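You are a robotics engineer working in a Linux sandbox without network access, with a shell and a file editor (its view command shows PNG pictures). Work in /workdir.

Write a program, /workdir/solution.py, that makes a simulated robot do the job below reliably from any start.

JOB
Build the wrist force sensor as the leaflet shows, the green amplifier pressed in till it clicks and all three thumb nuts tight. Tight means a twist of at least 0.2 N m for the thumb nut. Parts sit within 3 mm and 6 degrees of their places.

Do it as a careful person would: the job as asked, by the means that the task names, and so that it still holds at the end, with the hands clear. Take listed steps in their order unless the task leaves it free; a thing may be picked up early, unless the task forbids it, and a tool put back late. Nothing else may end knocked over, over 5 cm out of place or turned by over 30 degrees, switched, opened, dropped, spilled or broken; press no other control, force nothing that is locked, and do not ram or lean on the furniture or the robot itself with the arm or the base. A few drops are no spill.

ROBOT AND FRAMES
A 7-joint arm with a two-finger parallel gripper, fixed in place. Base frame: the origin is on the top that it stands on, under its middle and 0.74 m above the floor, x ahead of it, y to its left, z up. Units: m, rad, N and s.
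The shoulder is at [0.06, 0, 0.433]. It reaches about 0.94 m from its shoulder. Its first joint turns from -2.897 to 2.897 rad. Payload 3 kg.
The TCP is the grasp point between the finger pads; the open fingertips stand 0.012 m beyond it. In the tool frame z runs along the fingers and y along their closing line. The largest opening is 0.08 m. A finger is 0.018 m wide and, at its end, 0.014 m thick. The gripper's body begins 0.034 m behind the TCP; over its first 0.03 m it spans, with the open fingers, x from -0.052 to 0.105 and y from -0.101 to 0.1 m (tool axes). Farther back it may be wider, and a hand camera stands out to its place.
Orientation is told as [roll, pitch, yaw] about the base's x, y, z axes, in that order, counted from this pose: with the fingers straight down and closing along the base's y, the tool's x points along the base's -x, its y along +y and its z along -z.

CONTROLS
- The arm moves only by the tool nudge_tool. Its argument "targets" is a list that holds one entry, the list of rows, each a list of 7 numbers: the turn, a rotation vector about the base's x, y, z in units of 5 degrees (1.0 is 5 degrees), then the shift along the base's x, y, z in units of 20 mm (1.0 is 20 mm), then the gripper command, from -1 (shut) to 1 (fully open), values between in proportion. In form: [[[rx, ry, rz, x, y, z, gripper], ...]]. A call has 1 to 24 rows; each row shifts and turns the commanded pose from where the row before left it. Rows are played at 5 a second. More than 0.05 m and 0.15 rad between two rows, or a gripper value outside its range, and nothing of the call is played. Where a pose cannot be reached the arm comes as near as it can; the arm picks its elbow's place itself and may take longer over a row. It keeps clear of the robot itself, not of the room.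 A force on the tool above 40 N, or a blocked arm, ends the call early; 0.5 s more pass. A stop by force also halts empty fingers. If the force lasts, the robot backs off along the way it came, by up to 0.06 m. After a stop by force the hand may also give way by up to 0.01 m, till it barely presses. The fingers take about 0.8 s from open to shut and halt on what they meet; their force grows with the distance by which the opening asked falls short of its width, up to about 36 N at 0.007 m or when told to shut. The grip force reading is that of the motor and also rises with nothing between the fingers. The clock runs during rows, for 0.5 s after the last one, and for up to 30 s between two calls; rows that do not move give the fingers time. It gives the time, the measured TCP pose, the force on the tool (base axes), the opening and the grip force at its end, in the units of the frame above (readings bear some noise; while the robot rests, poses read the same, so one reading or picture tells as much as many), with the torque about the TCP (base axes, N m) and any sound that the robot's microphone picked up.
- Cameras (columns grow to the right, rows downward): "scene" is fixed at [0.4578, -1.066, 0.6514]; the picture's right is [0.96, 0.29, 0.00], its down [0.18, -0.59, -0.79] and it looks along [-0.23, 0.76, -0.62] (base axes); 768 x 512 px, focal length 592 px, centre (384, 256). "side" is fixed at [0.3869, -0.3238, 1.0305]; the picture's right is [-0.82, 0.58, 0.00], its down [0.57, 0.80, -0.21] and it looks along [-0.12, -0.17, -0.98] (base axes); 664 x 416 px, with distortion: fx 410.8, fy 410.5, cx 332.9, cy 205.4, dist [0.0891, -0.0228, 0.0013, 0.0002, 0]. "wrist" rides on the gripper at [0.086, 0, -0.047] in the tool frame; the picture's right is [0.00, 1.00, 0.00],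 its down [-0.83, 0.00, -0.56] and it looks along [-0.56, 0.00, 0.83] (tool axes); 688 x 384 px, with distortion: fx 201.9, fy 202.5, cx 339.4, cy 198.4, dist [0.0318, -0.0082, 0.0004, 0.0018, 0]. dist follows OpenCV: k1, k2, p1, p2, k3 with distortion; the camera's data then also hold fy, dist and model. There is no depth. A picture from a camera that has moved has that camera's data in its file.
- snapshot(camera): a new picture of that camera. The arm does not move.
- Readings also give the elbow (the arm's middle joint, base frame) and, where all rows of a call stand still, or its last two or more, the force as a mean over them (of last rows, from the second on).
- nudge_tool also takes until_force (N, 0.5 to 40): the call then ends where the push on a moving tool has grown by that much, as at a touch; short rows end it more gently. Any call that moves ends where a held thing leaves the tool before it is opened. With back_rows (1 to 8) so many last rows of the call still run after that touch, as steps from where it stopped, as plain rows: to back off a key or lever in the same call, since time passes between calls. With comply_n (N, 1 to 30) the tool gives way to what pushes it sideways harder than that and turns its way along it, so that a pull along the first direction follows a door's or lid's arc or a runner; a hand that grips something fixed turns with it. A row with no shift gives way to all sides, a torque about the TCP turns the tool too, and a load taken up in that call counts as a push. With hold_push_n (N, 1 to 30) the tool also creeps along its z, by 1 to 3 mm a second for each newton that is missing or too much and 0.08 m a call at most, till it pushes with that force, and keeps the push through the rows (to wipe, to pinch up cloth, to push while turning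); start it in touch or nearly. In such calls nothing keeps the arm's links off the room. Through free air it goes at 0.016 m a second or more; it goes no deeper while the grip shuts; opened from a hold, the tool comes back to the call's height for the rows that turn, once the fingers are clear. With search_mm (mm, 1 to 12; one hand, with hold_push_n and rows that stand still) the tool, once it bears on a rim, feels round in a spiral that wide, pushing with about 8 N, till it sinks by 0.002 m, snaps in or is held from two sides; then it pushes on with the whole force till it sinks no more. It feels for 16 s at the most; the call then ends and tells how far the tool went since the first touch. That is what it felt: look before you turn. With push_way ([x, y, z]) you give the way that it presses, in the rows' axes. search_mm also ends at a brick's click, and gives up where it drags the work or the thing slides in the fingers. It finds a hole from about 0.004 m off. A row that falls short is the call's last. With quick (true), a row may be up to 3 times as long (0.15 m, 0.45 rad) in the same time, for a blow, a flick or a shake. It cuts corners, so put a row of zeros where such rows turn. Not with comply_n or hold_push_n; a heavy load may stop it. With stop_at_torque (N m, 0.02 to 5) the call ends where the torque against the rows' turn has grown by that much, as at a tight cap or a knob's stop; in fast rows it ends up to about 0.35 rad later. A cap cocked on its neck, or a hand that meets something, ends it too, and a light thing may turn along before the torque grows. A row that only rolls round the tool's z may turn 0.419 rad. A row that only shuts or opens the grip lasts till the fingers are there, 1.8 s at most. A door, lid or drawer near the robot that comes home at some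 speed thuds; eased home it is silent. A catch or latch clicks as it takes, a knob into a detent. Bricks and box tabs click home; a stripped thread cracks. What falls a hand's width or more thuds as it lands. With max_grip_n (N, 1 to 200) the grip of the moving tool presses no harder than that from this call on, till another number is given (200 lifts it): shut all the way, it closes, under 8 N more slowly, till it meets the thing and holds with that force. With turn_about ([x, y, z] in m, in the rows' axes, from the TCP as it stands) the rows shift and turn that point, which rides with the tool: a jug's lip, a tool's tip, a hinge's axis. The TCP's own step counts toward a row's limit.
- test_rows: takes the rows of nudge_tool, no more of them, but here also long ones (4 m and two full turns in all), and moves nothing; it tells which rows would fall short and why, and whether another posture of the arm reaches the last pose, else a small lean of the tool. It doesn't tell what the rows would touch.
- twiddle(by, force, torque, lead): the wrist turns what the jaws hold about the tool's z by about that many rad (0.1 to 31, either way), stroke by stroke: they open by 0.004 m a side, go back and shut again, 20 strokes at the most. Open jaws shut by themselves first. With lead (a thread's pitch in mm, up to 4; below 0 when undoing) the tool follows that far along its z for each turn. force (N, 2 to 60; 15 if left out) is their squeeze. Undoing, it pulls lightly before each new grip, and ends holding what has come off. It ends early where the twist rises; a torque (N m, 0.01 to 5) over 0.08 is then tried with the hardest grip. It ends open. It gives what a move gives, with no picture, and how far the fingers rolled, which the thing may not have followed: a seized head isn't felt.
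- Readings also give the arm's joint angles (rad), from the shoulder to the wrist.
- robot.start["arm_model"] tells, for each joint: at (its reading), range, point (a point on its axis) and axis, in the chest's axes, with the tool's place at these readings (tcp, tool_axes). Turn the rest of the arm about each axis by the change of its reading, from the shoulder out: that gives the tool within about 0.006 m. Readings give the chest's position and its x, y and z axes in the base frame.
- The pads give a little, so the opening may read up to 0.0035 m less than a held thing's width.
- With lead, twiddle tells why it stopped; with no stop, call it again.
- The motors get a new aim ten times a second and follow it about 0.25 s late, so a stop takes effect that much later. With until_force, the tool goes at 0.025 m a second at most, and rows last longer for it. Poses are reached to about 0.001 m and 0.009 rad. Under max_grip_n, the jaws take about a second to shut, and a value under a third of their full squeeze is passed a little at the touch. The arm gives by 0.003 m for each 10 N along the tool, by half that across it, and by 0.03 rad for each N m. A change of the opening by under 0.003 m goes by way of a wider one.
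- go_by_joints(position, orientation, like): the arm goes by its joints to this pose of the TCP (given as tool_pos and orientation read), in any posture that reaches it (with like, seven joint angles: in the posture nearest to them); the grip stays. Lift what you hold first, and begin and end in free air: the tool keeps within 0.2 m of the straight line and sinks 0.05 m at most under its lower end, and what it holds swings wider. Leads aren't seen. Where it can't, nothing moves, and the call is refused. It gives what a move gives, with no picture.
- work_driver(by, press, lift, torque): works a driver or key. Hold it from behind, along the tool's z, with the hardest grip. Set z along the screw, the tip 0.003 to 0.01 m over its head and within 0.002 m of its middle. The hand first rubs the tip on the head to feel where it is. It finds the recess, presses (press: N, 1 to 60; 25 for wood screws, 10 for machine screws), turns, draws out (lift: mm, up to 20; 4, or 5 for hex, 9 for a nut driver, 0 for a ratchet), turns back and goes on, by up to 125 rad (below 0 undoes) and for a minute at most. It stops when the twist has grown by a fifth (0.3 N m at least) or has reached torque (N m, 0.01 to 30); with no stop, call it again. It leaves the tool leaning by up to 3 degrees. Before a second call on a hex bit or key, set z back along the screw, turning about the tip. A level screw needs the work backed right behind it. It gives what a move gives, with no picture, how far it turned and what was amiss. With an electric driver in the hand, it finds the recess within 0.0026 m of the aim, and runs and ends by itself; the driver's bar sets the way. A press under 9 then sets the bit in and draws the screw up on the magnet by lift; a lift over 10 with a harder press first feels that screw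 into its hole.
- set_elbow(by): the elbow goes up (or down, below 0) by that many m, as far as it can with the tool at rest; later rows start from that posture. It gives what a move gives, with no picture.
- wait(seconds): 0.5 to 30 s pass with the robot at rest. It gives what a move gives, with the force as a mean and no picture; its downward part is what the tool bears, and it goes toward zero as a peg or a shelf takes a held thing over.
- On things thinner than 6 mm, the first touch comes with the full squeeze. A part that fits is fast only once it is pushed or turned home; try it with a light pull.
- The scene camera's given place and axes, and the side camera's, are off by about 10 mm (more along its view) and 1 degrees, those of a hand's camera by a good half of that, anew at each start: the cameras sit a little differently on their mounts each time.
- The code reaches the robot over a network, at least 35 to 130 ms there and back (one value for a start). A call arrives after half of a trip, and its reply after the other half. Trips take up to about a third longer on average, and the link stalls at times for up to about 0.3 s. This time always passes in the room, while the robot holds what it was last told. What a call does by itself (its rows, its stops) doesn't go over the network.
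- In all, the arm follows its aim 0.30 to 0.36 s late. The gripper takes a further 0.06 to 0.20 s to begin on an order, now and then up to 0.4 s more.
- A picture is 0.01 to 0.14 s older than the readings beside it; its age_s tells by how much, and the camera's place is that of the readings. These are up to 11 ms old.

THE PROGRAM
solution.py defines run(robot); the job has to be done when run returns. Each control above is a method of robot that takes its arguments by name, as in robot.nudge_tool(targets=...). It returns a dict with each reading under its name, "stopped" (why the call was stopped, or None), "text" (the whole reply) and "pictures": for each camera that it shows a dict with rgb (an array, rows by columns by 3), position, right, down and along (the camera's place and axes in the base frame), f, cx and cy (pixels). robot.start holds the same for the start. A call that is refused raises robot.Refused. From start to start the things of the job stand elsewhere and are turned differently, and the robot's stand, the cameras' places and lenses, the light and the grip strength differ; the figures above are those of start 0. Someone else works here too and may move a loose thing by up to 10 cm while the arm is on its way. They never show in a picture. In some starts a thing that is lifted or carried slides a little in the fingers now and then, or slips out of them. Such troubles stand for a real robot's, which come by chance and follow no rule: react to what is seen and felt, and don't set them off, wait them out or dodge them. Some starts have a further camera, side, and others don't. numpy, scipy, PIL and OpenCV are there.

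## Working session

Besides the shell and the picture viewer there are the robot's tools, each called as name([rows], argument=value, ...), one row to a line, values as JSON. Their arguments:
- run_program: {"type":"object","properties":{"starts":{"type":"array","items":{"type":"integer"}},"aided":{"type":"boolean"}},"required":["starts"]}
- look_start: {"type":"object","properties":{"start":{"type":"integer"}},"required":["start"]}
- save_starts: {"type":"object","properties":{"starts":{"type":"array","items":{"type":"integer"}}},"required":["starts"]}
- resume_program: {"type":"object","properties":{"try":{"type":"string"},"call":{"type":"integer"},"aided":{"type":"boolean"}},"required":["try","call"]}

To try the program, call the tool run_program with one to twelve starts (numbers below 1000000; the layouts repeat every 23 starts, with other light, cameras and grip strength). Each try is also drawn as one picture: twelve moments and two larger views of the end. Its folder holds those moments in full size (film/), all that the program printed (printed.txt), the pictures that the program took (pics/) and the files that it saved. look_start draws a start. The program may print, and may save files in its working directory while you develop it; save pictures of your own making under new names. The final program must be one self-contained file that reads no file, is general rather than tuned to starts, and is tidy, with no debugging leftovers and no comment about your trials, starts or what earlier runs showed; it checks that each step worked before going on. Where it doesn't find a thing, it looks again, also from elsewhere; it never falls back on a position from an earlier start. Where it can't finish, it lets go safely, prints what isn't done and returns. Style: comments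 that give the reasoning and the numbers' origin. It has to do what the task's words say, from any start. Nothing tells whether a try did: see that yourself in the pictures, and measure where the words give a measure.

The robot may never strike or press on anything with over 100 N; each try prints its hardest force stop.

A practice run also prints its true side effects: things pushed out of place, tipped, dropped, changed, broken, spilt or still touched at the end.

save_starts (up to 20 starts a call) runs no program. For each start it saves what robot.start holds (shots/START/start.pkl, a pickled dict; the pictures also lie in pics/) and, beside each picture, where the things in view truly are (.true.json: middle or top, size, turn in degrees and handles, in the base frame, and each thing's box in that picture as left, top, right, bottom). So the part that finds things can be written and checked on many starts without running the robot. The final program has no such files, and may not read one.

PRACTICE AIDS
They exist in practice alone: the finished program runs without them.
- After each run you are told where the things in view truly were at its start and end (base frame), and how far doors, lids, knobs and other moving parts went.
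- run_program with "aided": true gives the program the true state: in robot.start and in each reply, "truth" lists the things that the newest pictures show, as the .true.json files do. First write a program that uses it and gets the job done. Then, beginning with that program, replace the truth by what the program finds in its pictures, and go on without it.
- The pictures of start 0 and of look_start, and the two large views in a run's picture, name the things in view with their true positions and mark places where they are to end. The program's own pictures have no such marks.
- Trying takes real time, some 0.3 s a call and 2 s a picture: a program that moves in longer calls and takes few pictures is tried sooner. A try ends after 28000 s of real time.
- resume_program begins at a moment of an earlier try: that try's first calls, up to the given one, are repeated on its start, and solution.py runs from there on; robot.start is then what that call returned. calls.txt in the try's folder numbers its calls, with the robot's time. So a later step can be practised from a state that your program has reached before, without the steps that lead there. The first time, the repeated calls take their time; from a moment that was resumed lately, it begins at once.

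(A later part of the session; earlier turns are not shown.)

```bash
cd /workdir && wc -l src/*.py dev.py inject.py && cat mk.sh && grep "static twist" runs/020_start{18,21,22}/out.txt
```

```text
   62 src/10_head.py
  142 src/15_parts.py
  292 src/20_arm.py
   94 src/30_view.py
  107 src/35_fit.py
  127 src/40_find.py
  136 src/45_stray.py
  206 src/50_bench.py
  173 src/60_plan.py
  413 src/70_build.py
   48 dev.py
   36 inject.py
 1836 total
cd /workdir; cat src/*.py dev.py > solution.py
python - "$1" <<'P'
import pickle,sys
S={i:pickle.load(open(f'/workdir/shots/{i}/start.pkl','rb'))['tool_pos'] for i in range(23)}
open('/workdir/solution.py','a').write(open('/workdir/inject.py').read().replace('__STARTS__',repr(S)).replace('__INJECT__',sys.argv[1] or '{}'))
P
python -m py_compile solution.py
runs/020_start18/out.txt:RES static twist 0 [0.09, 0.2, 0.19, 0.21, 0.16, 0.24, 0.23, 0.24, 0.22, 0.19, 0.21, 0.22]
runs/020_start18/out.txt:RES static twist 1 [0.03, 0.01, 0.0, 0.04, 0.03, 0.03, 0.0, 0.01, 0.05, 0.0, 0.06, 0.04]
runs/020_start18/out.txt:RES static twist 2 [0.21, 0.16, 0.15, 0.15, 0.06, 0.04, 0.02, 0.03, 0.08, 0.12, 0.17, 0.25]
runs/020_start21/out.txt:RES static twist 0 [0.2, 0.18, 0.2, 0.16, 0.23, 0.32, 0.29, 0.28, 0.29, 0.3, 0.27, 0.35]
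runs/020_start21/out.txt:RES static twist 1 [0.1, 0.04, 0.09, 0.06, -0.1, 0.06, 0.09, 0.03, 0.19, 0.25, 0.31, 0.34]
runs/020_start21/out.txt:RES static twist 2 [0.28, 0.28, 0.18, 0.3, 0.31, 0.2, 0.29, 0.25, 0.27, 0.25, 0.24, 0.27]
runs/020_start22/out.txt:RES static twist 0 [0.24, 0.23, 0.3, 0.22, 0.23, 0.23, 0.2, 0.18, 0.18, 0.18, 0.13, 0.14]
runs/020_start22/out.txt:RES static twist 1 [0.2, 0.19, 0.18, 0.13, 0.12, 0.13, 0.14, 0.11, 0.12, 0.09, 0.03, -0.01]
runs/020_start22/out.txt:RES static twist 2 [0.16, 0.21, 0.31, 0.35, 0.31, 0.32, 0.33, 0.26, 0.3, 0.17, 0.29, 0.26]
```

```bash
cd /workdir && cat src/10_head.py src/15_parts.py src/20_arm.py
```

```text
"""Builds the wrist force sensor in the leaflet's order.

The hand's camera finds the flange and the parts. Each part is measured again from close by, carried
low and round the sensor, and set in by feel; then the step is checked. A part that gets away is
looked for, stood upright on the bench and taken again.
"""
from contextlib import suppress
from copy import copy
from dataclasses import dataclass
from functools import cache, cached_property
from itertools import islice

import cv2
import numpy as np
from scipy.optimize import least_squares
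from scipy.spatial.transform import Rotation

MM = 0.001
DEG = np.pi / 180
UP = np.array([0.0, 0.0, 1.0])


class Trouble(Exception):
    """The work cannot go on; the text says what is amiss."""


class Dropped(Exception):
    """The part has left the fingers."""


def wrap(angle, period=2 * np.pi):
    return (angle + period / 2) % period - period / 2


def heading(angle):
    return np.array([np.cos(angle), np.sin(angle)])


def bearing(origin, p):
    return np.arctan2(p[1] - origin[1], p[0] - origin[0])


def apart(a, b):
    """Distance in plan."""
    return float(np.hypot(a[0] - b[0], a[1] - b[1]))


def point(xy, z):
    return np.array([xy[0], xy[1], z])


def spun(yaw):
    return Rotation.from_euler("z", yaw).as_matrix()


def arc(origin, a, b, step, long_way=False):
    """Places from a to b, about step apart, that go round the origin."""
    first, turn = bearing(origin, a), wrap(bearing(origin, b) - bearing(origin, a))
    turn -= long_way * np.copysign(2 * np.pi, turn)
    radii = apart(a, origin), apart(b, origin)
    count = int(np.ceil(np.hypot(radii[1] - radii[0], max(radii) * turn) / step)) + 1
    return origin + (np.linspace(*radii, count) * heading(first + np.linspace(0, turn, count))).T


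# ---------------------------------------------------------------- the kit

# Sizes as measured in close pictures and with the fingers; heights count from the bench.
RIM_R, RIM_Z = 66 * MM, 15.5 * MM            # the flange's metal rim
DISC_R, DISC_Z = 55 * MM, 21.7 * MM          # the black disc on it
SOCKET_HALF, SOCKET_Z = 13 * MM, 26 * MM     # middle line of the cream socket's frame
STUD_CIRCLE, STUD_R, STUD_Z = 42 * MM, 4 * MM, 78 * MM
POCKET_CIRCLE = 38 * MM                      # the pockets lie midway between the studs
THIRDS = np.arange(3) * 120 * DEG
RING_WALL = 58.1 * MM                        # radius of the middle of the ring's wall
BOSS_Z, PIN_Z = 21 * MM, 25 * MM             # the tops of the plate's boss and of a cell's pin
BORE_R = 4.8 * MM                            # the holes in the plate and the bushes
NUT_HOME = 68 * MM                           # a tight nut's foot, on the bush
PITCH = 1.25                                 # mm, the usual one for the studs' 8 mm


@dataclass(frozen=True)
class Kind:
    name: str
    colour: str
    radius: float    # of the body
    height: float    # of the body, without a pin or boss
    width: float     # where the fingers take it
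    grip: float      # height of the fingertips over its foot
    entry: float     # height of its foot where it meets its place in the sensor
    seat: float      # height of its foot when it is set in


# Each grip is as low as it can be with the hand's body, which begins 46 mm behind the fingertips,
# still above the studs when the part is seated. So a cell goes by its pin.
AMPLIFIER = Kind("amplifier", "green", *np.array([12.5, 16, 21, 8.5, 26, 22]) * MM)
CELL = Kind("load cell", "metal", *np.array([12.7, 16, 8, 18, 22, 16]) * MM)
CAP = Kind("load cap", "yellow", *np.array([8.5, 11.5, 18, 3, 41, 34]) * MM)
RING = Kind("housing ring", "blue", *np.array([60.3, 30, 4.3, 20, 22, 16]) * MM)
PLATE = Kind("tool plate", "metal", *np.array([60.8, 7, 29.4, 10, 78, 46]) * MM)
BUSH = Kind("preload bush", "yellow", *np.array([9.8, 14.7, 20, 4, 78, 53]) * MM)
NUT = Kind("thumb nut", "black", *np.array([12.4, 16, 26, 4, 78, 76]) * MM)
KINDS = (AMPLIFIER, CELL, CAP, RING, PLATE, BUSH, NUT)
LARGE = (RING, PLATE)
STEPS = [(kind, number) for kind in KINDS for number in range(1 if kind in (AMPLIFIER, *LARGE) else 3)]

# Half sections, from the middle of the foot round to the top: radius and height in mm, and whether
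# the stretch up to that corner is a marking: the chip, the red band, a hole.
SECTIONS = {
    AMPLIFIER: [(0, 0, 0), (10.5, 0, 0), (10.5, 16, 0), (4.6, 16, 0), (0, 16, 1)],
    CELL: [(0, 0, 0), (12.7, 0, 0), (12.7, 9.5, 0), (12.7, 15, 1), (12, 16, 0), (4, 16, 0), (4, 25, 0), (0, 25, 0)],
    CAP: [(0, 0, 0), (4.3, 0, 1), (8.5, 0, 0), (8.5, 11.5, 0), (0, 11.5, 0)],
    RING: [(56, 0, 0), (60.3, 0, 0), (60.3, 30, 0), (56, 30, 0), (56, 0, 0)],
    PLATE: [(0, 0, 0), (60.8, 0, 0), (60.8, 7, 0), (14.7, 7, 0), (14.7, 21, 0), (0, 21, 0)],
    BUSH: [(0, 0, 0), (4.8, 0, 1), (9.8, 0, 0), (9.8, 14.7, 0), (4.8, 14.7, 0), (0, 14.7, 1)],
    NUT: [(0, 0, 0), (9, 0, 0), (9, 4, 0), (12.6, 4, 0), (12.6, 16, 0), (0, 16, 0)],
}


def rounds(kind):
    """Points round a part's axis at unit radius, and the outward direction at each."""
    count = 48 if kind in LARGE else 20
    unit = np.c_[heading((np.arange(count) + 0.5) * 2 * np.pi / count).T, np.zeros(count)]
    if kind is AMPLIFIER:   # it is square
        unit = unit / abs(unit).max(1, keepdims=True)
        return unit, np.trunc(unit * 1.01)
    return unit, unit


@cache
def skin(kind):
    """Patches of a part's surface, from the middle of its body: places, normals times area, and markings."""
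    unit, outward = rounds(kind)
    places, normals, marks = [], [], []
    for (r0, z0, _), (r1, z1, marked) in zip(SECTIONS[kind], SECTIONS[kind][1:]):
        steps = int(np.ceil(np.hypot(r1 - r0, z1 - z0) / (12 if kind in LARGE else 4)))
        for share in (np.arange(steps) + 0.5) / steps:
            r, z = r0 + share * (r1 - r0), z0 + share * (z1 - z0)
            places.append((r * unit + z * UP) * MM - kind.height / 2 * UP)
            normals.append(((z1 - z0) * outward - (r1 - r0) * UP) * 2 * np.pi * r / len(unit) / steps)
            marks += [marked] * len(unit)
    return np.concatenate(places), np.concatenate(normals), np.array(marks, bool)


@cache
def rims(kind):
    """Points on a part's round edges, without the hollow ones: places, and the normals of the faces on both sides."""
    unit, outward = rounds(kind)
    section = np.array(SECTIONS[kind] + SECTIONS[kind][1:2] * (kind is RING))[:, :2] * MM
    ways = np.diff(section, axis=0)
    edges = [[r * unit + (z - kind.height / 2) * UP, a[1] * outward - a[0] * UP, b[1] * outward - b[0] * UP]
             for (r, z), a, b in zip(section[1:], ways, ways[1:]) if a[0] * b[1] >= a[1] * b[0]]
    return np.concatenate(edges, axis=1)


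@dataclass(eq=False)
class Part:
    """A part and its pose: the middle of its body, and its axes, of which z points to its top."""
    kind: Kind
    middle: np.ndarray
    axes: np.ndarray
    detail: float = 0.0   # how large it showed when last seen, in pixels to the metre

    @property
    def xy(self):
        return self.middle[:2]

    @property
    def yaw(self):
        return bearing((0, 0), self.axes[:, 0])

    @property
    def tilt(self):
        return np.arccos(np.clip(self.axes[2, 2], -1, 1))

    @property
    def foot(self):
        return self.points[:, 2].min()

    @property
    def stands(self):
        """Whether it stands upright on the bench. No part can rest there at a small tilt."""
        return self.tilt < (5 if self.kind in LARGE else 25) * DEG and self.middle[2] < self.kind.height / 2 + 3 * MM

    @cached_property
    def points(self):
        return self.middle + np.r_[skin(self.kind)[0], rims(self.kind)[0]] @ self.axes.T

    @cached_property
    def tubes(self):
        """Upright tubes that enclose its body, and its pin or boss: place, inner and outer radius, top."""
        beyond = (self.points - self.middle) @ self.axes[:, 2] > self.kind.height / 2 + 0.1 * MM
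        tubes = []
        for points in filter(len, (self.points[~beyond], self.points[beyond])):
            xy = points[:, :2].mean(0)
            radius = np.hypot(*(points[:, :2] - xy).T)
            tubes.append((xy, radius.min() * (self.kind is RING), radius.max(), points[:, 2].max()))
        return tubes

    def moved(self, shift, turn):
        return Part(self.kind, shift + turn @ self.middle, turn @ self.axes)


def standing(kind, xy, yaw=0.0, foot=0.0):
    return Part(kind, point(xy, foot + kind.height / 2), spun(yaw))


# ---------------------------------------------------------------- the arm

FINGERS_DOWN = np.diag([-1.0, 1.0, -1.0])   # the tool's axes at orientation zero
SHOULDER = np.array([0.06, 0.0])
TIP = 12 * MM        # the fingertips stand this far beyond the TCP
TRAVEL_Z = 0.135     # TCP height at which a held part clears the studs and the robot's stand
HOVER_Z = 0.095      # TCP height at which the empty fingers just clear the studs
GATE = 0.35          # from this radius on, every posture reaches and the hand can spin freely


def attitude(yaw, lean=0.0):
    """Tool axes with a level closing line. A lean above zero raises the camera."""
    return Rotation.from_euler("yz", np.transpose([lean, yaw])).as_matrix() @ FINGERS_DOWN


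def yaw_and_lean(axes):
    yaw = np.arctan2(-axes[0, 1], axes[1, 1])
    return np.array([yaw, np.arctan2(-axes[:2, 2] @ heading(yaw), -axes[2, 2])])


def polar(p):
    return apart(p, SHOULDER), bearing(SHOULDER, p)


def gate(p, reach=GATE):
    """The nearest place, p itself or outward of it, from which the arm may travel."""
    radius, angle = polar(p)
    return point(SHOULDER + max(radius, reach) * heading(angle), p[2])


def rolled(joints):
    return abs(joints[4]) > 1.5


def over(p, joints):
    """Where the arm arrives for p. With the forearm rolled, it can come straight down anywhere."""
    above = point(p, max(p[2], TRAVEL_Z))
    return above if rolled(joints) else gate(above)


class Kinematics:
    """The arm's model, used to choose postures that stay off the joints' ends and the walls."""

    def __init__(self, start):
        model = start["arm_model"]
        chest = np.array(start["chest position"])
        self.home = np.array(model["at"])
        self.low, self.high = np.array(model["range"]).T
        self.points = np.array(model["point"]) + chest
        self.axes = np.array(model["axis"]) / np.linalg.norm(model["axis"], axis=1)[:, None]
        self.tcp = np.array(model["tcp"]) + chest
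        self.tool = np.array(model["tool_axes"]).T
        self.open_side = polar(self.tcp)[1]   # a direction in which there is room for the elbow

    def forward(self, joints):
        """TCP, tool axes, Jacobian and elbow."""
        turns = Rotation.from_rotvec(self.axes * (joints - self.home)[:, None]).as_matrix()
        rot, shift = np.eye(3), np.zeros(3)
        axes, points = [], []
        for turn, axis, p in zip(turns, self.axes, self.points):
            axes.append(rot @ axis)
            points.append(rot @ p + shift)
            shift = shift + rot @ (p - turn @ p)
            rot = rot @ turn
        tcp = rot @ self.tcp + shift
        return tcp, rot @ self.tool, np.r_[np.cross(axes, tcp - points).T, np.transpose(axes)], points[3]

    def solve(self, p, axes, seed, pull=(1, 0.2, 2, 0.2, 3, 0.2, 0.2)):
        """Joints near seed for this pose, or None. The pull tells how closely each one keeps to its seed."""
        weight = np.array([1, 1, 1, 0.2, 0.2, 0.2])
        pull = np.diag(pull) * 2e-6
        joints = np.clip(seed, self.low, self.high)
        for _ in range(40):
            at, now, jacobian, _ = self.forward(joints)
            error = weight * np.r_[p - at, Rotation.from_matrix(axes @ now.T).as_rotvec()]
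            jacobian = jacobian * weight[:, None]
            step = np.linalg.solve(jacobian.T @ jacobian + pull + (0.02 * error @ error + 1e-7) * np.eye(7),
                                   jacobian.T @ error + pull @ (seed - joints))
            joints = np.clip(joints + step / max(1, np.abs(step).max() / 0.2), self.low, self.high)
            if np.abs(step).max() < 1e-3:
                break
        return joints if np.linalg.norm(error) < 2 * MM else None

    def safe(self, joints):
        """Whether the joints are off their ends, and the elbow is over the hand or towards the open side.

        The bench may stand against a wall, 0.07 m beyond the robot's stand, and the elbow is 0.2 m thick.
        """
        tcp, _, _, elbow = self.forward(joints)
        angles = np.linspace(polar(tcp)[1], self.open_side, 5)
        aside = abs((elbow[:2] - SHOULDER) @ heading(angles + 90 * DEG)).min()
        return aside < 0.1 and min((joints - self.low).min(), (self.high - joints).min()) > 0.08

    def seed(self, p, axes):
        """Roughly the plain posture: elbow up, and the wrist on the shoulder's side of the hand."""
        angle, middle = polar(p)[1], (self.low[6] + self.high[6]) / 2
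        return np.array([angle, 0.4, 0, 2.5, 0, 0.2, middle + wrap(angle - yaw_and_lean(axes)[0] - middle)])

    def chain(self, poses, joints):
        """The joints after nudges through these poses, or None. A nudge turns the joints as little as it can."""
        for p, axes in poses:
            joints = self.solve(p, axes, joints, pull=np.zeros(7))
            if joints is None or not self.safe(joints):
                return None
        return joints

    def posture(self, places, axes):
        """Joints over the first of these places, from which nudges reach them all, or None.

        The plain posture cannot come nearer than about 0.29 m. There the forearm is rolled to put
        the wrist outside, to that side for which the last joint can make up.
        """
        plain = self.seed(places[0], axes)
        roll = 2.3 * np.sign(plain[6] - (self.low[6] + self.high[6]) / 2)
        for seed in (plain, plain + roll * np.array([0, 0, 0, 0, 1, 0, -1])):
            above = over(places[0], seed)
            joints = self.solve(above, axes, seed)
            if joints is not None and rolled(joints) == rolled(seed):
                if self.chain([(p, axes) for p in (above, *places)], joints) is not None:
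                    return joints
        return None

    def unrolled(self, joints, reach=GATE):
        """The plain posture outside this rolled one, with the hand upright and turned much the same."""
        at, axes, *_ = self.forward(joints)
        seed = self.seed(at, axes)
        seed[6] = np.clip(joints[6] + joints[4], self.low[6] + 0.3, self.high[6] - 0.3)
        return self.solve(gate(at, reach), attitude(seed[0] - seed[6]), seed)

    def legs(self, first, last):
        """Postures on the way to the last one, the farthest first, each with the share of the way that it makes.

        A long move in or out by the joints strays from its height, so no leg makes more than 0.18 m of it.
        """
        start, goal = self.forward(first)[0], self.forward(last)[0]
        (r0, b0), (r1, b1) = polar(start), polar(goal)
        plain = not rolled(first) and not rolled(last)
        for share in np.array([1, 0.5, 0.27, 0.15]) / (1 + plain * int(abs(r1 - r0) / 0.18)):
            seed = first + share * (last - first)
            via = point(SHOULDER + (r0 + share * (r1 - r0)) * heading(b0 + share * (b1 - b0)), goal[2])
            joints = self.solve(via, self.forward(seed)[1], seed) if plain and share < 1 else None
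            yield seed if joints is None else joints, share


class Arm:
    """Keeps the commanded pose (aim), as the rows of a nudge count from it."""

    def __init__(self, robot):
        self.robot = robot
        self.kinematics = Kinematics(robot.start)
        self.reading = robot.start
        self.aim, self.aim_axes = self.at, self.axes
        self.jaw = 1.0
        self.holding = None   # the width of what the fingers hold
        self.snapped = False

    @property
    def at(self):
        return np.array(self.reading["tool_pos"])

    @property
    def axes(self):
        return Rotation.from_euler("xyz", self.reading["orientation"]).as_matrix() @ FINGERS_DOWN

    @property
    def joints(self):
        return np.array(self.reading["joint angles"])

    @property
    def width(self):
        return self.reading["gripper_width"]

    @property
    def force(self):
        return np.array(self.reading.get("mean force", self.reading["ft_force"]))

    def call(self, control, **arguments):
        self.reading = getattr(self.robot, control)(**arguments)
        text = self.reading["text"]
        self.snapped |= any("heard" in line and ("snap" in line or "click" in line) for line in text.splitlines())
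        if self.reading["stopped"] or "out of reach" in text or "hold_push_n" in arguments:
            self.aim, self.aim_axes = self.at, self.axes
        if self.holding and ("left the tool" in text or self.width < 0.4 * self.holding):
            self.holding = None
            raise Dropped
        return self.reading

    def follow(self, poses, step=0.025, still=0, **options):
        """Goes straight from pose to pose, step metres a row. Tells whether it got there unhindered."""
        rows, last, last_axes = [], self.aim, self.aim_axes
        for p, axes in poses:
            shift, turn = p - last, Rotation.from_matrix(axes @ last_axes.T).as_rotvec()
            count = int(np.ceil(max(np.linalg.norm(shift) / step, np.linalg.norm(turn) / 0.13) - 0.004))
            if count:
                rows += [[*(turn / count / (5 * DEG)).tolist(), *(shift / count / 0.02).tolist(), self.jaw]] * count
                last, last_axes = p, axes
        rows += [[0.0] * 6 + [self.jaw]] * still
        for first in range(0, len(rows), 24):
            reply = self.call("nudge_tool", targets=[rows[first:first + 24]], **options)
            if reply["stopped"] or "out of reach" in reply["text"]:
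                return False
        self.aim, self.aim_axes = last, last_axes
        return True

    def move(self, p, axes=None, **options):
        start, start_axes = self.aim, self.aim_axes
        if self.follow([(p, start_axes if axes is None else axes)], **options):
            return True
        if axes is None and "on the row's line" in self.reading["text"]:   # a touch leaves the aim on that line
            way = (p - start) / np.linalg.norm(p - start)
            self.aim, self.aim_axes = start + way * ((self.at - start) @ way), start_axes
        return False

    def shift(self, by, **options):
        return self.move(self.aim + by, **options)

    def rise(self, z):
        return self.move(point(self.aim, max(self.aim[2], z)))

    def settle(self, p):
        """The joints stick, and leave the tool up to 1 mm off its aim: aim off until it is there."""
        for _ in range(4):
            if apart(p, self.at) < 0.45 * MM or np.linalg.norm(self.force) > 4:
                break
            self.shift(0.6 * point(p - self.at, 0).clip(-2 * MM, 2 * MM), still=1)

    def roll(self, angle, step, **options):
        """Turns the hand about its own z, step radians a row. Tells whether it got there unhindered."""
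        count = int(np.ceil(abs(angle) / step))
        turn = self.aim_axes[:, 2] * angle
        self.aim_axes = Rotation.from_rotvec(turn).as_matrix() @ self.aim_axes
        row = [*(turn / count / (5 * DEG)).tolist(), 0.0, 0.0, 0.0, self.jaw]
        return not self.call("nudge_tool", targets=[[row] * count], **options)["stopped"]

    def pause(self, rows=2, **options):
        return self.call("nudge_tool", targets=[[[0.0] * 6 + [self.jaw]] * rows], **options)

    def open(self, opening):
        self.holding = None
        self.jaw = float(np.clip(opening / 0.04 - 1, -1, 1))
        self.pause()

    def grip(self, force):
        self.jaw = -1.0
        self.pause(max_grip_n=force)

    def go(self, joints):
        """One move by the joints. Tells whether the robot has agreed to it."""
        p, axes, *_ = self.kinematics.forward(joints)
        orientation = Rotation.from_matrix(axes @ FINGERS_DOWN).as_euler("xyz")
        try:
            self.call("go_by_joints", position=p.tolist(), orientation=orientation.tolist(), like=joints.tolist())
        except self.robot.Refused:
            return False
        if not self.reading["stopped"]:
            self.aim, self.aim_axes = p, axes
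        return True

    def swing(self, joints):
        """Goes to this posture, keeping its height. Where a long leg is refused, shorter ones may do."""
        for _ in range(12 * (joints is not None)):
            made = next((share for leg, share in self.kinematics.legs(self.joints, joints) if self.go(leg)), None)
            if made is None or self.reading["stopped"]:
                break
            if made == 1:
                return True
        return False

    def unroll(self):
        """Brings the arm into the plain posture. Where that fails, it tries higher up and farther out."""
        for reach in GATE + np.array([0, 0.03, 0.06]):
            if not rolled(self.joints) or self.swing(self.kinematics.unrolled(self.joints, reach)):
                return True
            self.rise(TRAVEL_Z)
        return False

    def withdraw(self, z):
        """Rises to z, and goes out to the gate in the plain posture. A rolled one cannot rise far."""
        return self.rise(TRAVEL_Z) and self.unroll() and self.move(gate(point(self.aim, max(z, self.aim[2]))))

    def travel(self, p, axes, joints, z=TRAVEL_Z):
        """Goes round the robot's foot, no lower than z, to a pose in free air by the posture chosen for it."""
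        plain = self.kinematics.unrolled(joints) if rolled(joints) else joints
        if plain is None:
            return False
        place, turn, *_ = self.kinematics.forward(plain)
        z = max(z, place[2], self.aim[2])
        stages = [self.kinematics.solve(point(place, z), turn, plain)] if z > place[2] + 10 * MM else []
        stages += [plain, joints] if rolled(joints) else [plain]
        return self.withdraw(z) and all(map(self.swing, stages)) and self.move(p, axes)
```

```bash
cd /workdir && sed -n 1,420p src/70_build.py
```

```text
# ---------------------------------------------------------------- the work

SURVEY_Z = 0.31                # TCP heights for a wide view, over the leaflet,
CLOSE_Z = HOVER_Z + 10 * MM    # and for a close one, over the studs
TOUCH = 5                      # N; a guarded move ends at this push, well above the 0.5 N of noise
LIGHT, FIRM = 15, 200          # N of grip: enough for the small parts, and all there is
TIGHT = 0.2                    # N m, as the task asks; the wrist reads it to about 0.03
STROKE = 4.0                   # rad; the last joint has 5.7
ATTEMPTS = 8


def hand_yaws(seat, held):
    """The hand's yaws that suit a part's seat and leave the fingers room between the studs."""
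    if seat.kind is RING:   # the inner finger goes down between a stud and a cell
        return seat.yaw + np.add.outer(THIRDS, (-28 * DEG, 28 * DEG)).ravel() + np.copysign(90 * DEG, held.middle[1])
    if seat.kind is PLATE:
        return seat.yaw + THIRDS - held.moved(np.zeros(3), FINGERS_DOWN).yaw
    if seat.kind is NUT:    # any will do, but these leave the last joint a long first stroke
        return polar(seat.xy)[1] + np.array([2.2, 1.6])
    return seat.yaw + np.array([0, np.pi])


def sits(part, seat):
    """Whether a located part is in its seat. One that is caught on the way in is 4 mm too high at least."""
    return part.tilt < 20 * DEG and apart(part.xy, seat.xy) < 3 * MM and part.middle[2] < seat.middle[2] + 2.5 * MM


class Builder:
    def __init__(self, robot):
        self.robot = robot
        self.arm = Arm(robot)
        self.mount = np.zeros(6)
        self.bench = None
        self.held = None   # the part in the fingers, in the tool's frame

    # ------------------------------------------------------------ getting about and looking

    def travel(self, p, axes, joints):
        """Goes high enough that the fingertips, or a held part, 33 mm under the TCP, pass over all on the way."""
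        ceiling = self.bench.ceiling(self.arm.aim, p) if self.bench else 0
        z = max(TRAVEL_Z, ceiling + (0.045 if self.held else 0.02))
        return joints is not None and self.arm.travel(p, axes, joints, z)

    def look(self):
        """A picture from the hand. It may be older than the pose given with it, so the arm rests first."""
        arm = self.arm
        arm.call("wait", seconds=0.5)
        picture = self.robot.snapshot(camera="wrist")["pictures"]["wrist"]
        return View(picture, self.mount, arm.at + arm.axes @ (11 * MM, 0, TIP + 2 * MM))

    def look_round(self, xy, z):
        """Four views, a quarter turn apart, each from a little to one side. Those near a wall are left out."""
        views = []
        xy = SHOULDER + min(polar(xy)[0], 0.7) * heading(polar(xy)[1])   # the upright hand reaches 0.8 m
        turns = np.array([-90, 0, 90, 180]) * DEG
        asides = [0.08] * 4 if z == SURVEY_Z else [0.04, -0.04] * 2
        for turn, aside in zip(turns if self.arm.joints[6] > -0.8 else turns[::-1], asides):
            yaw = polar(xy)[1] + turn
            place, axes = gate(point(xy + aside * heading(yaw + 90 * DEG), z)), attitude(yaw)
            if self.bench:
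                hand = hand_points(0.08) @ axes.T + place
                if self.bench.clutter_at(hand).max() > 0.12:
                    continue
                place[2] += max(0, self.bench.lift_needed(hand, 10 * MM))
            if self.travel(place, axes, self.arm.kinematics.posture([place], axes)):
                views.append(self.look())
        return views

    def flange_places(self):
        """Where the flange may be: by the fixed cameras, or else by the hand's, from where the arm began."""
        def likeliest(views):
            guesses = sorted((guess for view in views for guess in flange_guesses(view)), key=lambda guess: -guess[0])
            return [xy for score, xy in guesses if score > 1][:2]   # of 1.4 at best; other dark things get less

        yield from likeliest(View(picture) for name, picture in self.robot.start["pictures"].items() if name != "wrist")
        yield from likeliest(self.look_round(self.arm.kinematics.tcp[:2], SURVEY_Z))

    def survey(self):
        """Measures the flange and the hand's camera, lists the parts, and maps what else stands about."""
        self.arm.rise(SURVEY_Z)
        for guess in self.flange_places():
            self.arm.kinematics.open_side = polar(guess)[1]
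            try:
                views = self.look_round(guess, SURVEY_Z)
                centre = calibrate(views, guess)[0]
                views += self.look_round(centre, CLOSE_Z)
                centre, yaw, self.mount = calibrate(views, centre)
            except Trouble:
                continue
            self.bench = Bench(centre, yaw)
            for view in views:
                self.bench.notice(view)
            for view in views:   # glare on the bench may pass for metal in one view
                self.bench.forget_gone(view)
            self.bench.map_clutter(views)
            P('RES flange', np.round(centre * 1000, 2), np.degrees(yaw), np.round(self.mount * 1000, 1))  #DEV
            P('RES parts', len(self.bench.parts), [(p.kind.name[-4:], np.round(p.xy * 1000).tolist()) for p in self.bench.parts])  #DEV
            return
        raise Trouble("the flange is not to be found")

    def seek(self, kind, near=None):
        """Tries to list one more part of this kind, however it lies: close by first, then all over the kit."""
        bench = self.bench
        reach, angle = polar(bench.centre)
        places = [] if near is None else [(near, True), (near, False)]
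        places += [(SHOULDER + reach * heading(angle + aside / reach), False) for aside in (0, 0.18, -0.18)]
        for xy, close in places:
            for again in (True, True, False):
                aloft = kind in LARGE or apart(xy, bench.centre) < 0.1   # it may lie on top of the studs
                views = self.look_round(xy, CLOSE_Z + 0.04 * aloft if close else SURVEY_Z)
                for view in views:
                    bench.forget_gone(view)
                part = locate(views, kind, xy, 0.2 if close else 0.33, bench) if len(views) > 1 else None
                if part is None:
                    break
                if close and apart(part.xy, xy) < 0.05 or not again:
                    bench.parts.append(part)
                    truth_of(self, part)  #DEV
                    return
                xy, close = part.xy, True

    def look_at_sensor(self):
        """A view down on the sensor, from 45 mm past it so that the fingers are out of the way."""
        arm = self.arm
        arm.move(point(self.bench.centre + 0.045 * heading(yaw_and_lean(arm.aim_axes)[0]), arm.aim[2]))
        return self.look()

    def follow_flange(self):
        """The flange stands loose, so it is measured anew, from all sides, whenever its place is in doubt."""
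        bench = self.bench
        views = self.look_round(bench.centre, TRAVEL_Z)
        if len(views) > 1:
            bench.centre, bench.yaw = bench.better_place(views) or (bench.centre, bench.yaw)

    # ------------------------------------------------------------ taking, carrying and putting down

    def choose(self, kind, yaw):
        """The next part of this kind and its grasp. One that has fallen comes first, as it may be in the way."""
        bench = self.bench
        if not any(part.kind is kind for part in bench.parts):
            self.seek(kind)
        if not any(part.kind is kind for part in bench.parts):
            raise Trouble(f"the {kind.name} is not to be found")
        for part in sorted(bench.parts, key=lambda part: (part.stands, apart(part.xy, bench.centre))):
            grasp = plan_grasp(bench, self.arm, part, yaw) if part.kind is kind else None
            if grasp:
                return part, grasp
        raise Trouble(f"the hand cannot get at the {kind.name}")

    def approach(self, part, grasp):
        """Comes over the part and measures it. Gives the part and its grasp, or None if that has failed."""
        arm, bench, kind = self.arm, self.bench, part.kind
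        for _ in range(3):
            P('RES plan', kind.name, np.round(part.middle * 1000, 1), round(part.tilt / DEG), np.degrees([grasp.yaw, grasp.lean]).round(), round(grasp.opening, 4), round(grasp.cost, 2), grasp.joints.round(1))  #DEV
            arm.open(grasp.opening)
            if not self.travel(grasp.hover, grasp.axes, grasp.joints):
                bench.failed.append(grasp)
                return None
            if not part.stands:   # it has just been located, from all sides
                return part, grasp
            view = self.look()
            bench.notice(view)
            listed = [other for other in bench.parts if other.kind is kind and apart(other.xy, part.xy) < 0.02]
            bench.parts = [other for other in bench.parts if other not in listed]
            seen = measure(view, listed[0]) if listed else None
            if seen is None:
                if bench.short_of(kind):
                    self.seek(kind, part.xy)
                return None
            bench.parts.append(seen)
            part, last, grasp = seen, grasp, plan_grasp(bench, arm, seen, grasp.yaw)
            if grasp is None:
                return None
            if np.linalg.norm(grasp.hover - last.hover) < 15 * MM and abs(wrap(grasp.yaw - last.yaw)) < 50 * DEG:
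                return part, grasp
        return None

    def take(self, part, grasp):
        """Goes down round the part and grips it. Tells whether the fingers have met something of its width."""
        arm, kind = self.arm, part.kind
        self.bench.parts.remove(part)
        arm.open(grasp.opening)
        if arm.move(grasp.hover, grasp.axes) and arm.move(grasp.tcp, step=0.005, until_force=TOUCH):
            arm.grip(FIRM if kind in LARGE else LIGHT)
            P('RES grip', kind.name, round(arm.width * 1000, 1), round(grasp.width * 1000, 1), arm.reading['finger_force'])  #DEV
            if abs(arm.width + 0.7 * MM - grasp.width) < 2.8 * MM:   # the pads give a little
                arm.holding = arm.width
                held = part.moved(-arm.axes.T @ arm.at, arm.axes.T)
                middle = held.middle * (1, 0, 1)   # the fingers have drawn it between them
                middle[1] = np.copysign(RING_WALL, held.middle[1]) if kind is RING else 0
                self.held = Part(kind, middle, held.axes)
                return True
            arm.open(grasp.opening)
        self.bench.failed.append(grasp)
        arm.move(grasp.hover, grasp.axes)
        self.seek(kind, part.xy)
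        return False

    def let_go(self):
        arm = self.arm
        self.held = None
        arm.open(arm.width + 7 * MM)
        arm.move(point(arm.aim, max(arm.aim[2] + 0.03, TRAVEL_Z)), step=0.015)

    def lift(self):
        """Draws the held part clear along the fingers, the way they came, and brings the arm into its plain posture."""
        arm, kinematics, kind = self.arm, self.arm.kinematics, self.held.kind
        back = arm.aim_axes[:, 2] / arm.aim_axes[2, 2] * (RING.height + margin_for(kind))
        # The plate weighs 2 N, and a pull of 6 N at a stud would begin to tip the sensor.
        if not arm.shift(back, step=0.005, until_force=TOUCH * (1 + (kind in LARGE))) and arm.force[2] < -2:
            raise Dropped   # it is held fast, and is not to be forced
        plain = kinematics.unrolled(arm.joints) if rolled(arm.joints) else None
        if plain is not None:
            poses = [kinematics.forward(joints)[:2] for joints in np.linspace(arm.joints, plain, 12)]
            points = np.array([p + load_points(arm, self.held) @ axes.T for p, axes in poses])
            arm.rise(min(TRAVEL_Z, arm.aim[2] + self.bench.lift_needed(points, margin_for(kind) + 6 * MM).max()))
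        arm.unroll()

    def carry(self, goals):
        """Takes the held part to above the first of these poses that it can: by a low way, or else a high one."""
        arm = self.arm
        for tcp, axes in goals:
            way = low_way(self.bench, arm, self.held, tcp, axes)
            P('RES way', way and (len(way), [round(p[2] * 1000) for p, _ in way]))  #DEV
            if way:
                if arm.move(*way[0], step=0.015) and arm.follow(way, step=0.026):
                    return tcp, axes
                break
        for tcp, axes in goals:
            above = point(tcp, TRAVEL_Z)
            P('RES high way')  #DEV
            if self.travel(above, axes, arm.kinematics.posture((above, tcp), axes)):
                return tcp, axes
        raise Trouble(f"the arm finds no way with the {self.held.kind.name}")

    def put_down(self):
        """Sets the held part down on a free spot, as nearly upright as the hand can lean. Gives it as it is put."""
        arm = self.arm
        self.lift()
        places = islice(resting_places(self.bench, arm, self.held), 6)
        tcp, axes = self.carry([(place.tcp, place.axes) for place in places])
        P('RES put down', np.round(tcp * 1000), np.degrees(yaw_and_lean(axes)).round())  #DEV
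        arm.move(tcp - 4 * MM * UP, step=0.004, until_force=TOUCH)
        part = self.held.moved(arm.at, arm.axes)
        self.let_go()
        return part

    # ------------------------------------------------------------ fitting

    def insert(self, seat):
        """Carries the held part to its seat and sets it in. Tells whether it has gone in."""
        arm, kind = self.arm, seat.kind

        def goals():
            yaws = sorted(hand_yaws(seat, self.held), key=lambda yaw: abs(wrap(yaw - yaw_and_lean(arm.aim_axes)[0])))
            return [(seat.middle - attitude(yaw) @ self.held.middle, attitude(yaw)) for yaw in yaws]

        self.lift()
        tcp, axes = self.carry(goals())
        if kind is PLATE:   # held by its round boss, it may have turned in the fingers
            self.held = plate_in_hand(self.look(), self.held, arm.at, arm.axes)
            tcp, axes = goals()[0]
            arm.move(point(tcp, arm.aim[2]), axes)
        entry = tcp + (kind.entry - kind.seat + 5 * MM) * UP
        if arm.move(entry, step=0.005, until_force=TOUCH):
            arm.settle(entry)
            arm.move(point(arm.aim, tcp[2] - 3 * MM), step=0.002, until_force=TOUCH)
        P('RES down', kind.name, np.round((arm.at - tcp) * 1000, 2), arm.force, arm.snapped)  #DEV
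        if not arm.snapped if kind is AMPLIFIER else arm.at[2] > tcp[2] + 1.4 * MM:
            arm.grip(FIRM)
            arm.pause(hold_push_n=20 if kind is AMPLIFIER else 10, search_mm=4)
            P('RES search', kind.name, np.round((arm.at - tcp) * 1000, 2), arm.force, arm.snapped)  #DEV
        if kind is AMPLIFIER:
            return arm.snapped
        # A part may have slid down the fingers by over 3 mm; one that is caught on a rim is 6 mm short.
        return -3 * MM < arm.at[2] - tcp[2] < 4.5 * MM and (kind is not NUT or self.start_thread())

    def stroke(self):
        """Turns the nut as far as the last joint lets it. Gives that angle, or None if the nut has come to a stop."""
        arm = self.arm
        angle = np.clip(arm.kinematics.high[6] - 0.6 - arm.joints[6], 0.1, STROKE)
        return angle if arm.roll(angle, 0.4, stop_at_torque=0.08) else None

    def start_thread(self):
        """Gives the nut its first turn. Tells whether the thread has caught it, which a light pull shows."""
        arm = self.arm
        arm.grip(LIGHT)
        self.stroke()
        start = arm.aim
        arm.move(point(start, arm.at[2] + 1.5 * MM), step=0.001, still=3)
        caught = arm.force[2] < -1.2
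        P('RES pull', arm.force)  #DEV
        arm.move(start)
        return caught

    def tighten(self):
        """Runs the held nut down its stud, stroke by stroke. Tells whether it has withstood the twist.

        The light grip slips before it could harm anything; only the last, slow turn is made with a firm one.
        """
        arm = self.arm
        axis, z = arm.at[:2], arm.at[2]
        lowest = NUT_HOME + NUT.height / 2 + self.held.middle[2]
        for _ in range(20):   # it is 6.5 turns from the stud's tip to the bush
            arm.open(NUT.width + 5 * MM)
            arm.roll(arm.kinematics.low[6] + 0.9 - arm.joints[6], 0.4)
            arm.move(point(axis, max(z, lowest)), attitude(yaw_and_lean(arm.aim_axes)[0]))
            arm.grip(LIGHT)
            if arm.width < NUT.width - 4 * MM:
                raise Dropped
            angle = self.stroke()
            if angle:
                z -= angle / (2 * np.pi) * PITCH * MM
            else:
                arm.grip(FIRM)
                # A stop takes the load off. A weak grip may slip short of it, and then its twist can be read.
                arm.roll(0.95, 0.04, stop_at_torque=TIGHT + 0.16)
                P('RES twist', arm.reading["stopped"], arm.reading["torque"])  #DEV
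                if "torque" in (arm.reading["stopped"] or "") or arm.reading["torque"][2] > TIGHT + 0.06:
                    return True
            axis = (axis + arm.at[:2]) / 2   # while they grip, the fingers are drawn to the nut's axis
        return False

    def is_home(self, seat):
        """Feels the nut's top with the shut fingers. If it is down, so is everything under it."""
        arm = self.arm
        top = point(seat.xy, NUT_HOME + NUT.height + TIP)
        arm.open(0)
        arm.move(top + 10 * MM * UP, step=0.005, until_force=TOUCH)
        arm.move(top - 3 * MM * UP, step=0.002, until_force=TOUCH)
        height = arm.at[2] - top[2]
        P('RES nut top', round(height * 1000, 2), arm.force)  #DEV
        arm.rise(TRAVEL_Z)
        return abs(height) < 2 * MM

    def attempt(self, kind, number):
        """One go at a step. Tells whether the part is in the sensor; if not, it is on the list again."""
        arm, bench, seat = self.arm, self.bench, self.bench.seat(kind, number)
        seated = [part for part in bench.parts if part.kind is kind and sits(part, seat)]
        if seated and kind is not NUT and (kind is not AMPLIFIER or arm.snapped):
            bench.parts.remove(seated[0])
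            bench.fitted.append((kind, number))
            return True
        found = self.approach(*self.choose(kind, hand_yaws(seat, None)[0] if kind is NUT else seat.yaw))
        if not found or not self.take(*found):
            return False
        part, grasp = found
        if not part.stands and not (kind is NUT and seated):   # it has to be stood up first
            self.seek(kind, self.put_down().xy)
            return False
        if part.stands and grasp.lean != 0:   # it has to be taken again, where the hand can be upright
            part = self.put_down()
            bench.parts.append(standing(kind, part.xy, part.yaw))
            return False
        if part.stands and not self.insert(seat):
            part = self.put_down()
            self.follow_flange()
            self.seek(kind, part.xy)
            return False
        tight = kind is NUT and self.tighten()
        self.let_go()
        tight = tight and self.is_home(seat)
        view = self.look_at_sensor()
        P('RES shows', seat.kind.name, round(Evidence([view], seat.kind, []).likeness(seat), 2))  #DEV
        if not (tight if kind is NUT else Evidence([view], kind, []).likeness(seat) > 0):
            self.seek(kind, seat.xy)
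            return False
        bench.fitted.append((kind, number))
        if bench.better_place([view]):
            self.follow_flange()
        return True

    def install(self, kind, number):
        for _ in range(ATTEMPTS):
            try:
                if self.attempt(kind, number):
                    P('RES fitted', kind.name, number, self.arm.reading['time'])  #DEV
                    return
            except Dropped:
                P('RES DROPPED', kind.name, np.round(self.arm.at * 1000), self.arm.reading['time'])  #DEV
                self.let_go()
                self.seek(kind, self.arm.at[:2])
        raise Trouble(f"the {kind.name} would not go in")

    def leave(self):
        """Puts down whatever is still held, and takes the hand clear."""
        arm = self.arm
        with suppress(Trouble, Dropped):
            if self.held:
                self.put_down()
        with suppress(Dropped):
            if arm.holding:   # there is no better place for it than right here
                arm.move(point(arm.aim, 0), step=0.005, until_force=TOUCH)
        if self.held:
            self.let_go()
        arm.withdraw(0.2)


def run(robot):
    robot = _Rec(robot)  #DEV
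    builder = Builder(robot)
    builder = dev_builder(robot)  #DEV
    try:
        builder.survey()
        for step in STEPS:
            builder.install(*step)
    except Trouble as trouble:
        done = builder.bench.fitted if builder.bench else []
        print(f"Not done, as {trouble}:", ", ".join(f"{kind.name} {number + 1}" for kind, number in STEPS[len(done):]))
    builder.leave()
    twist_check(builder)  #DEV
```

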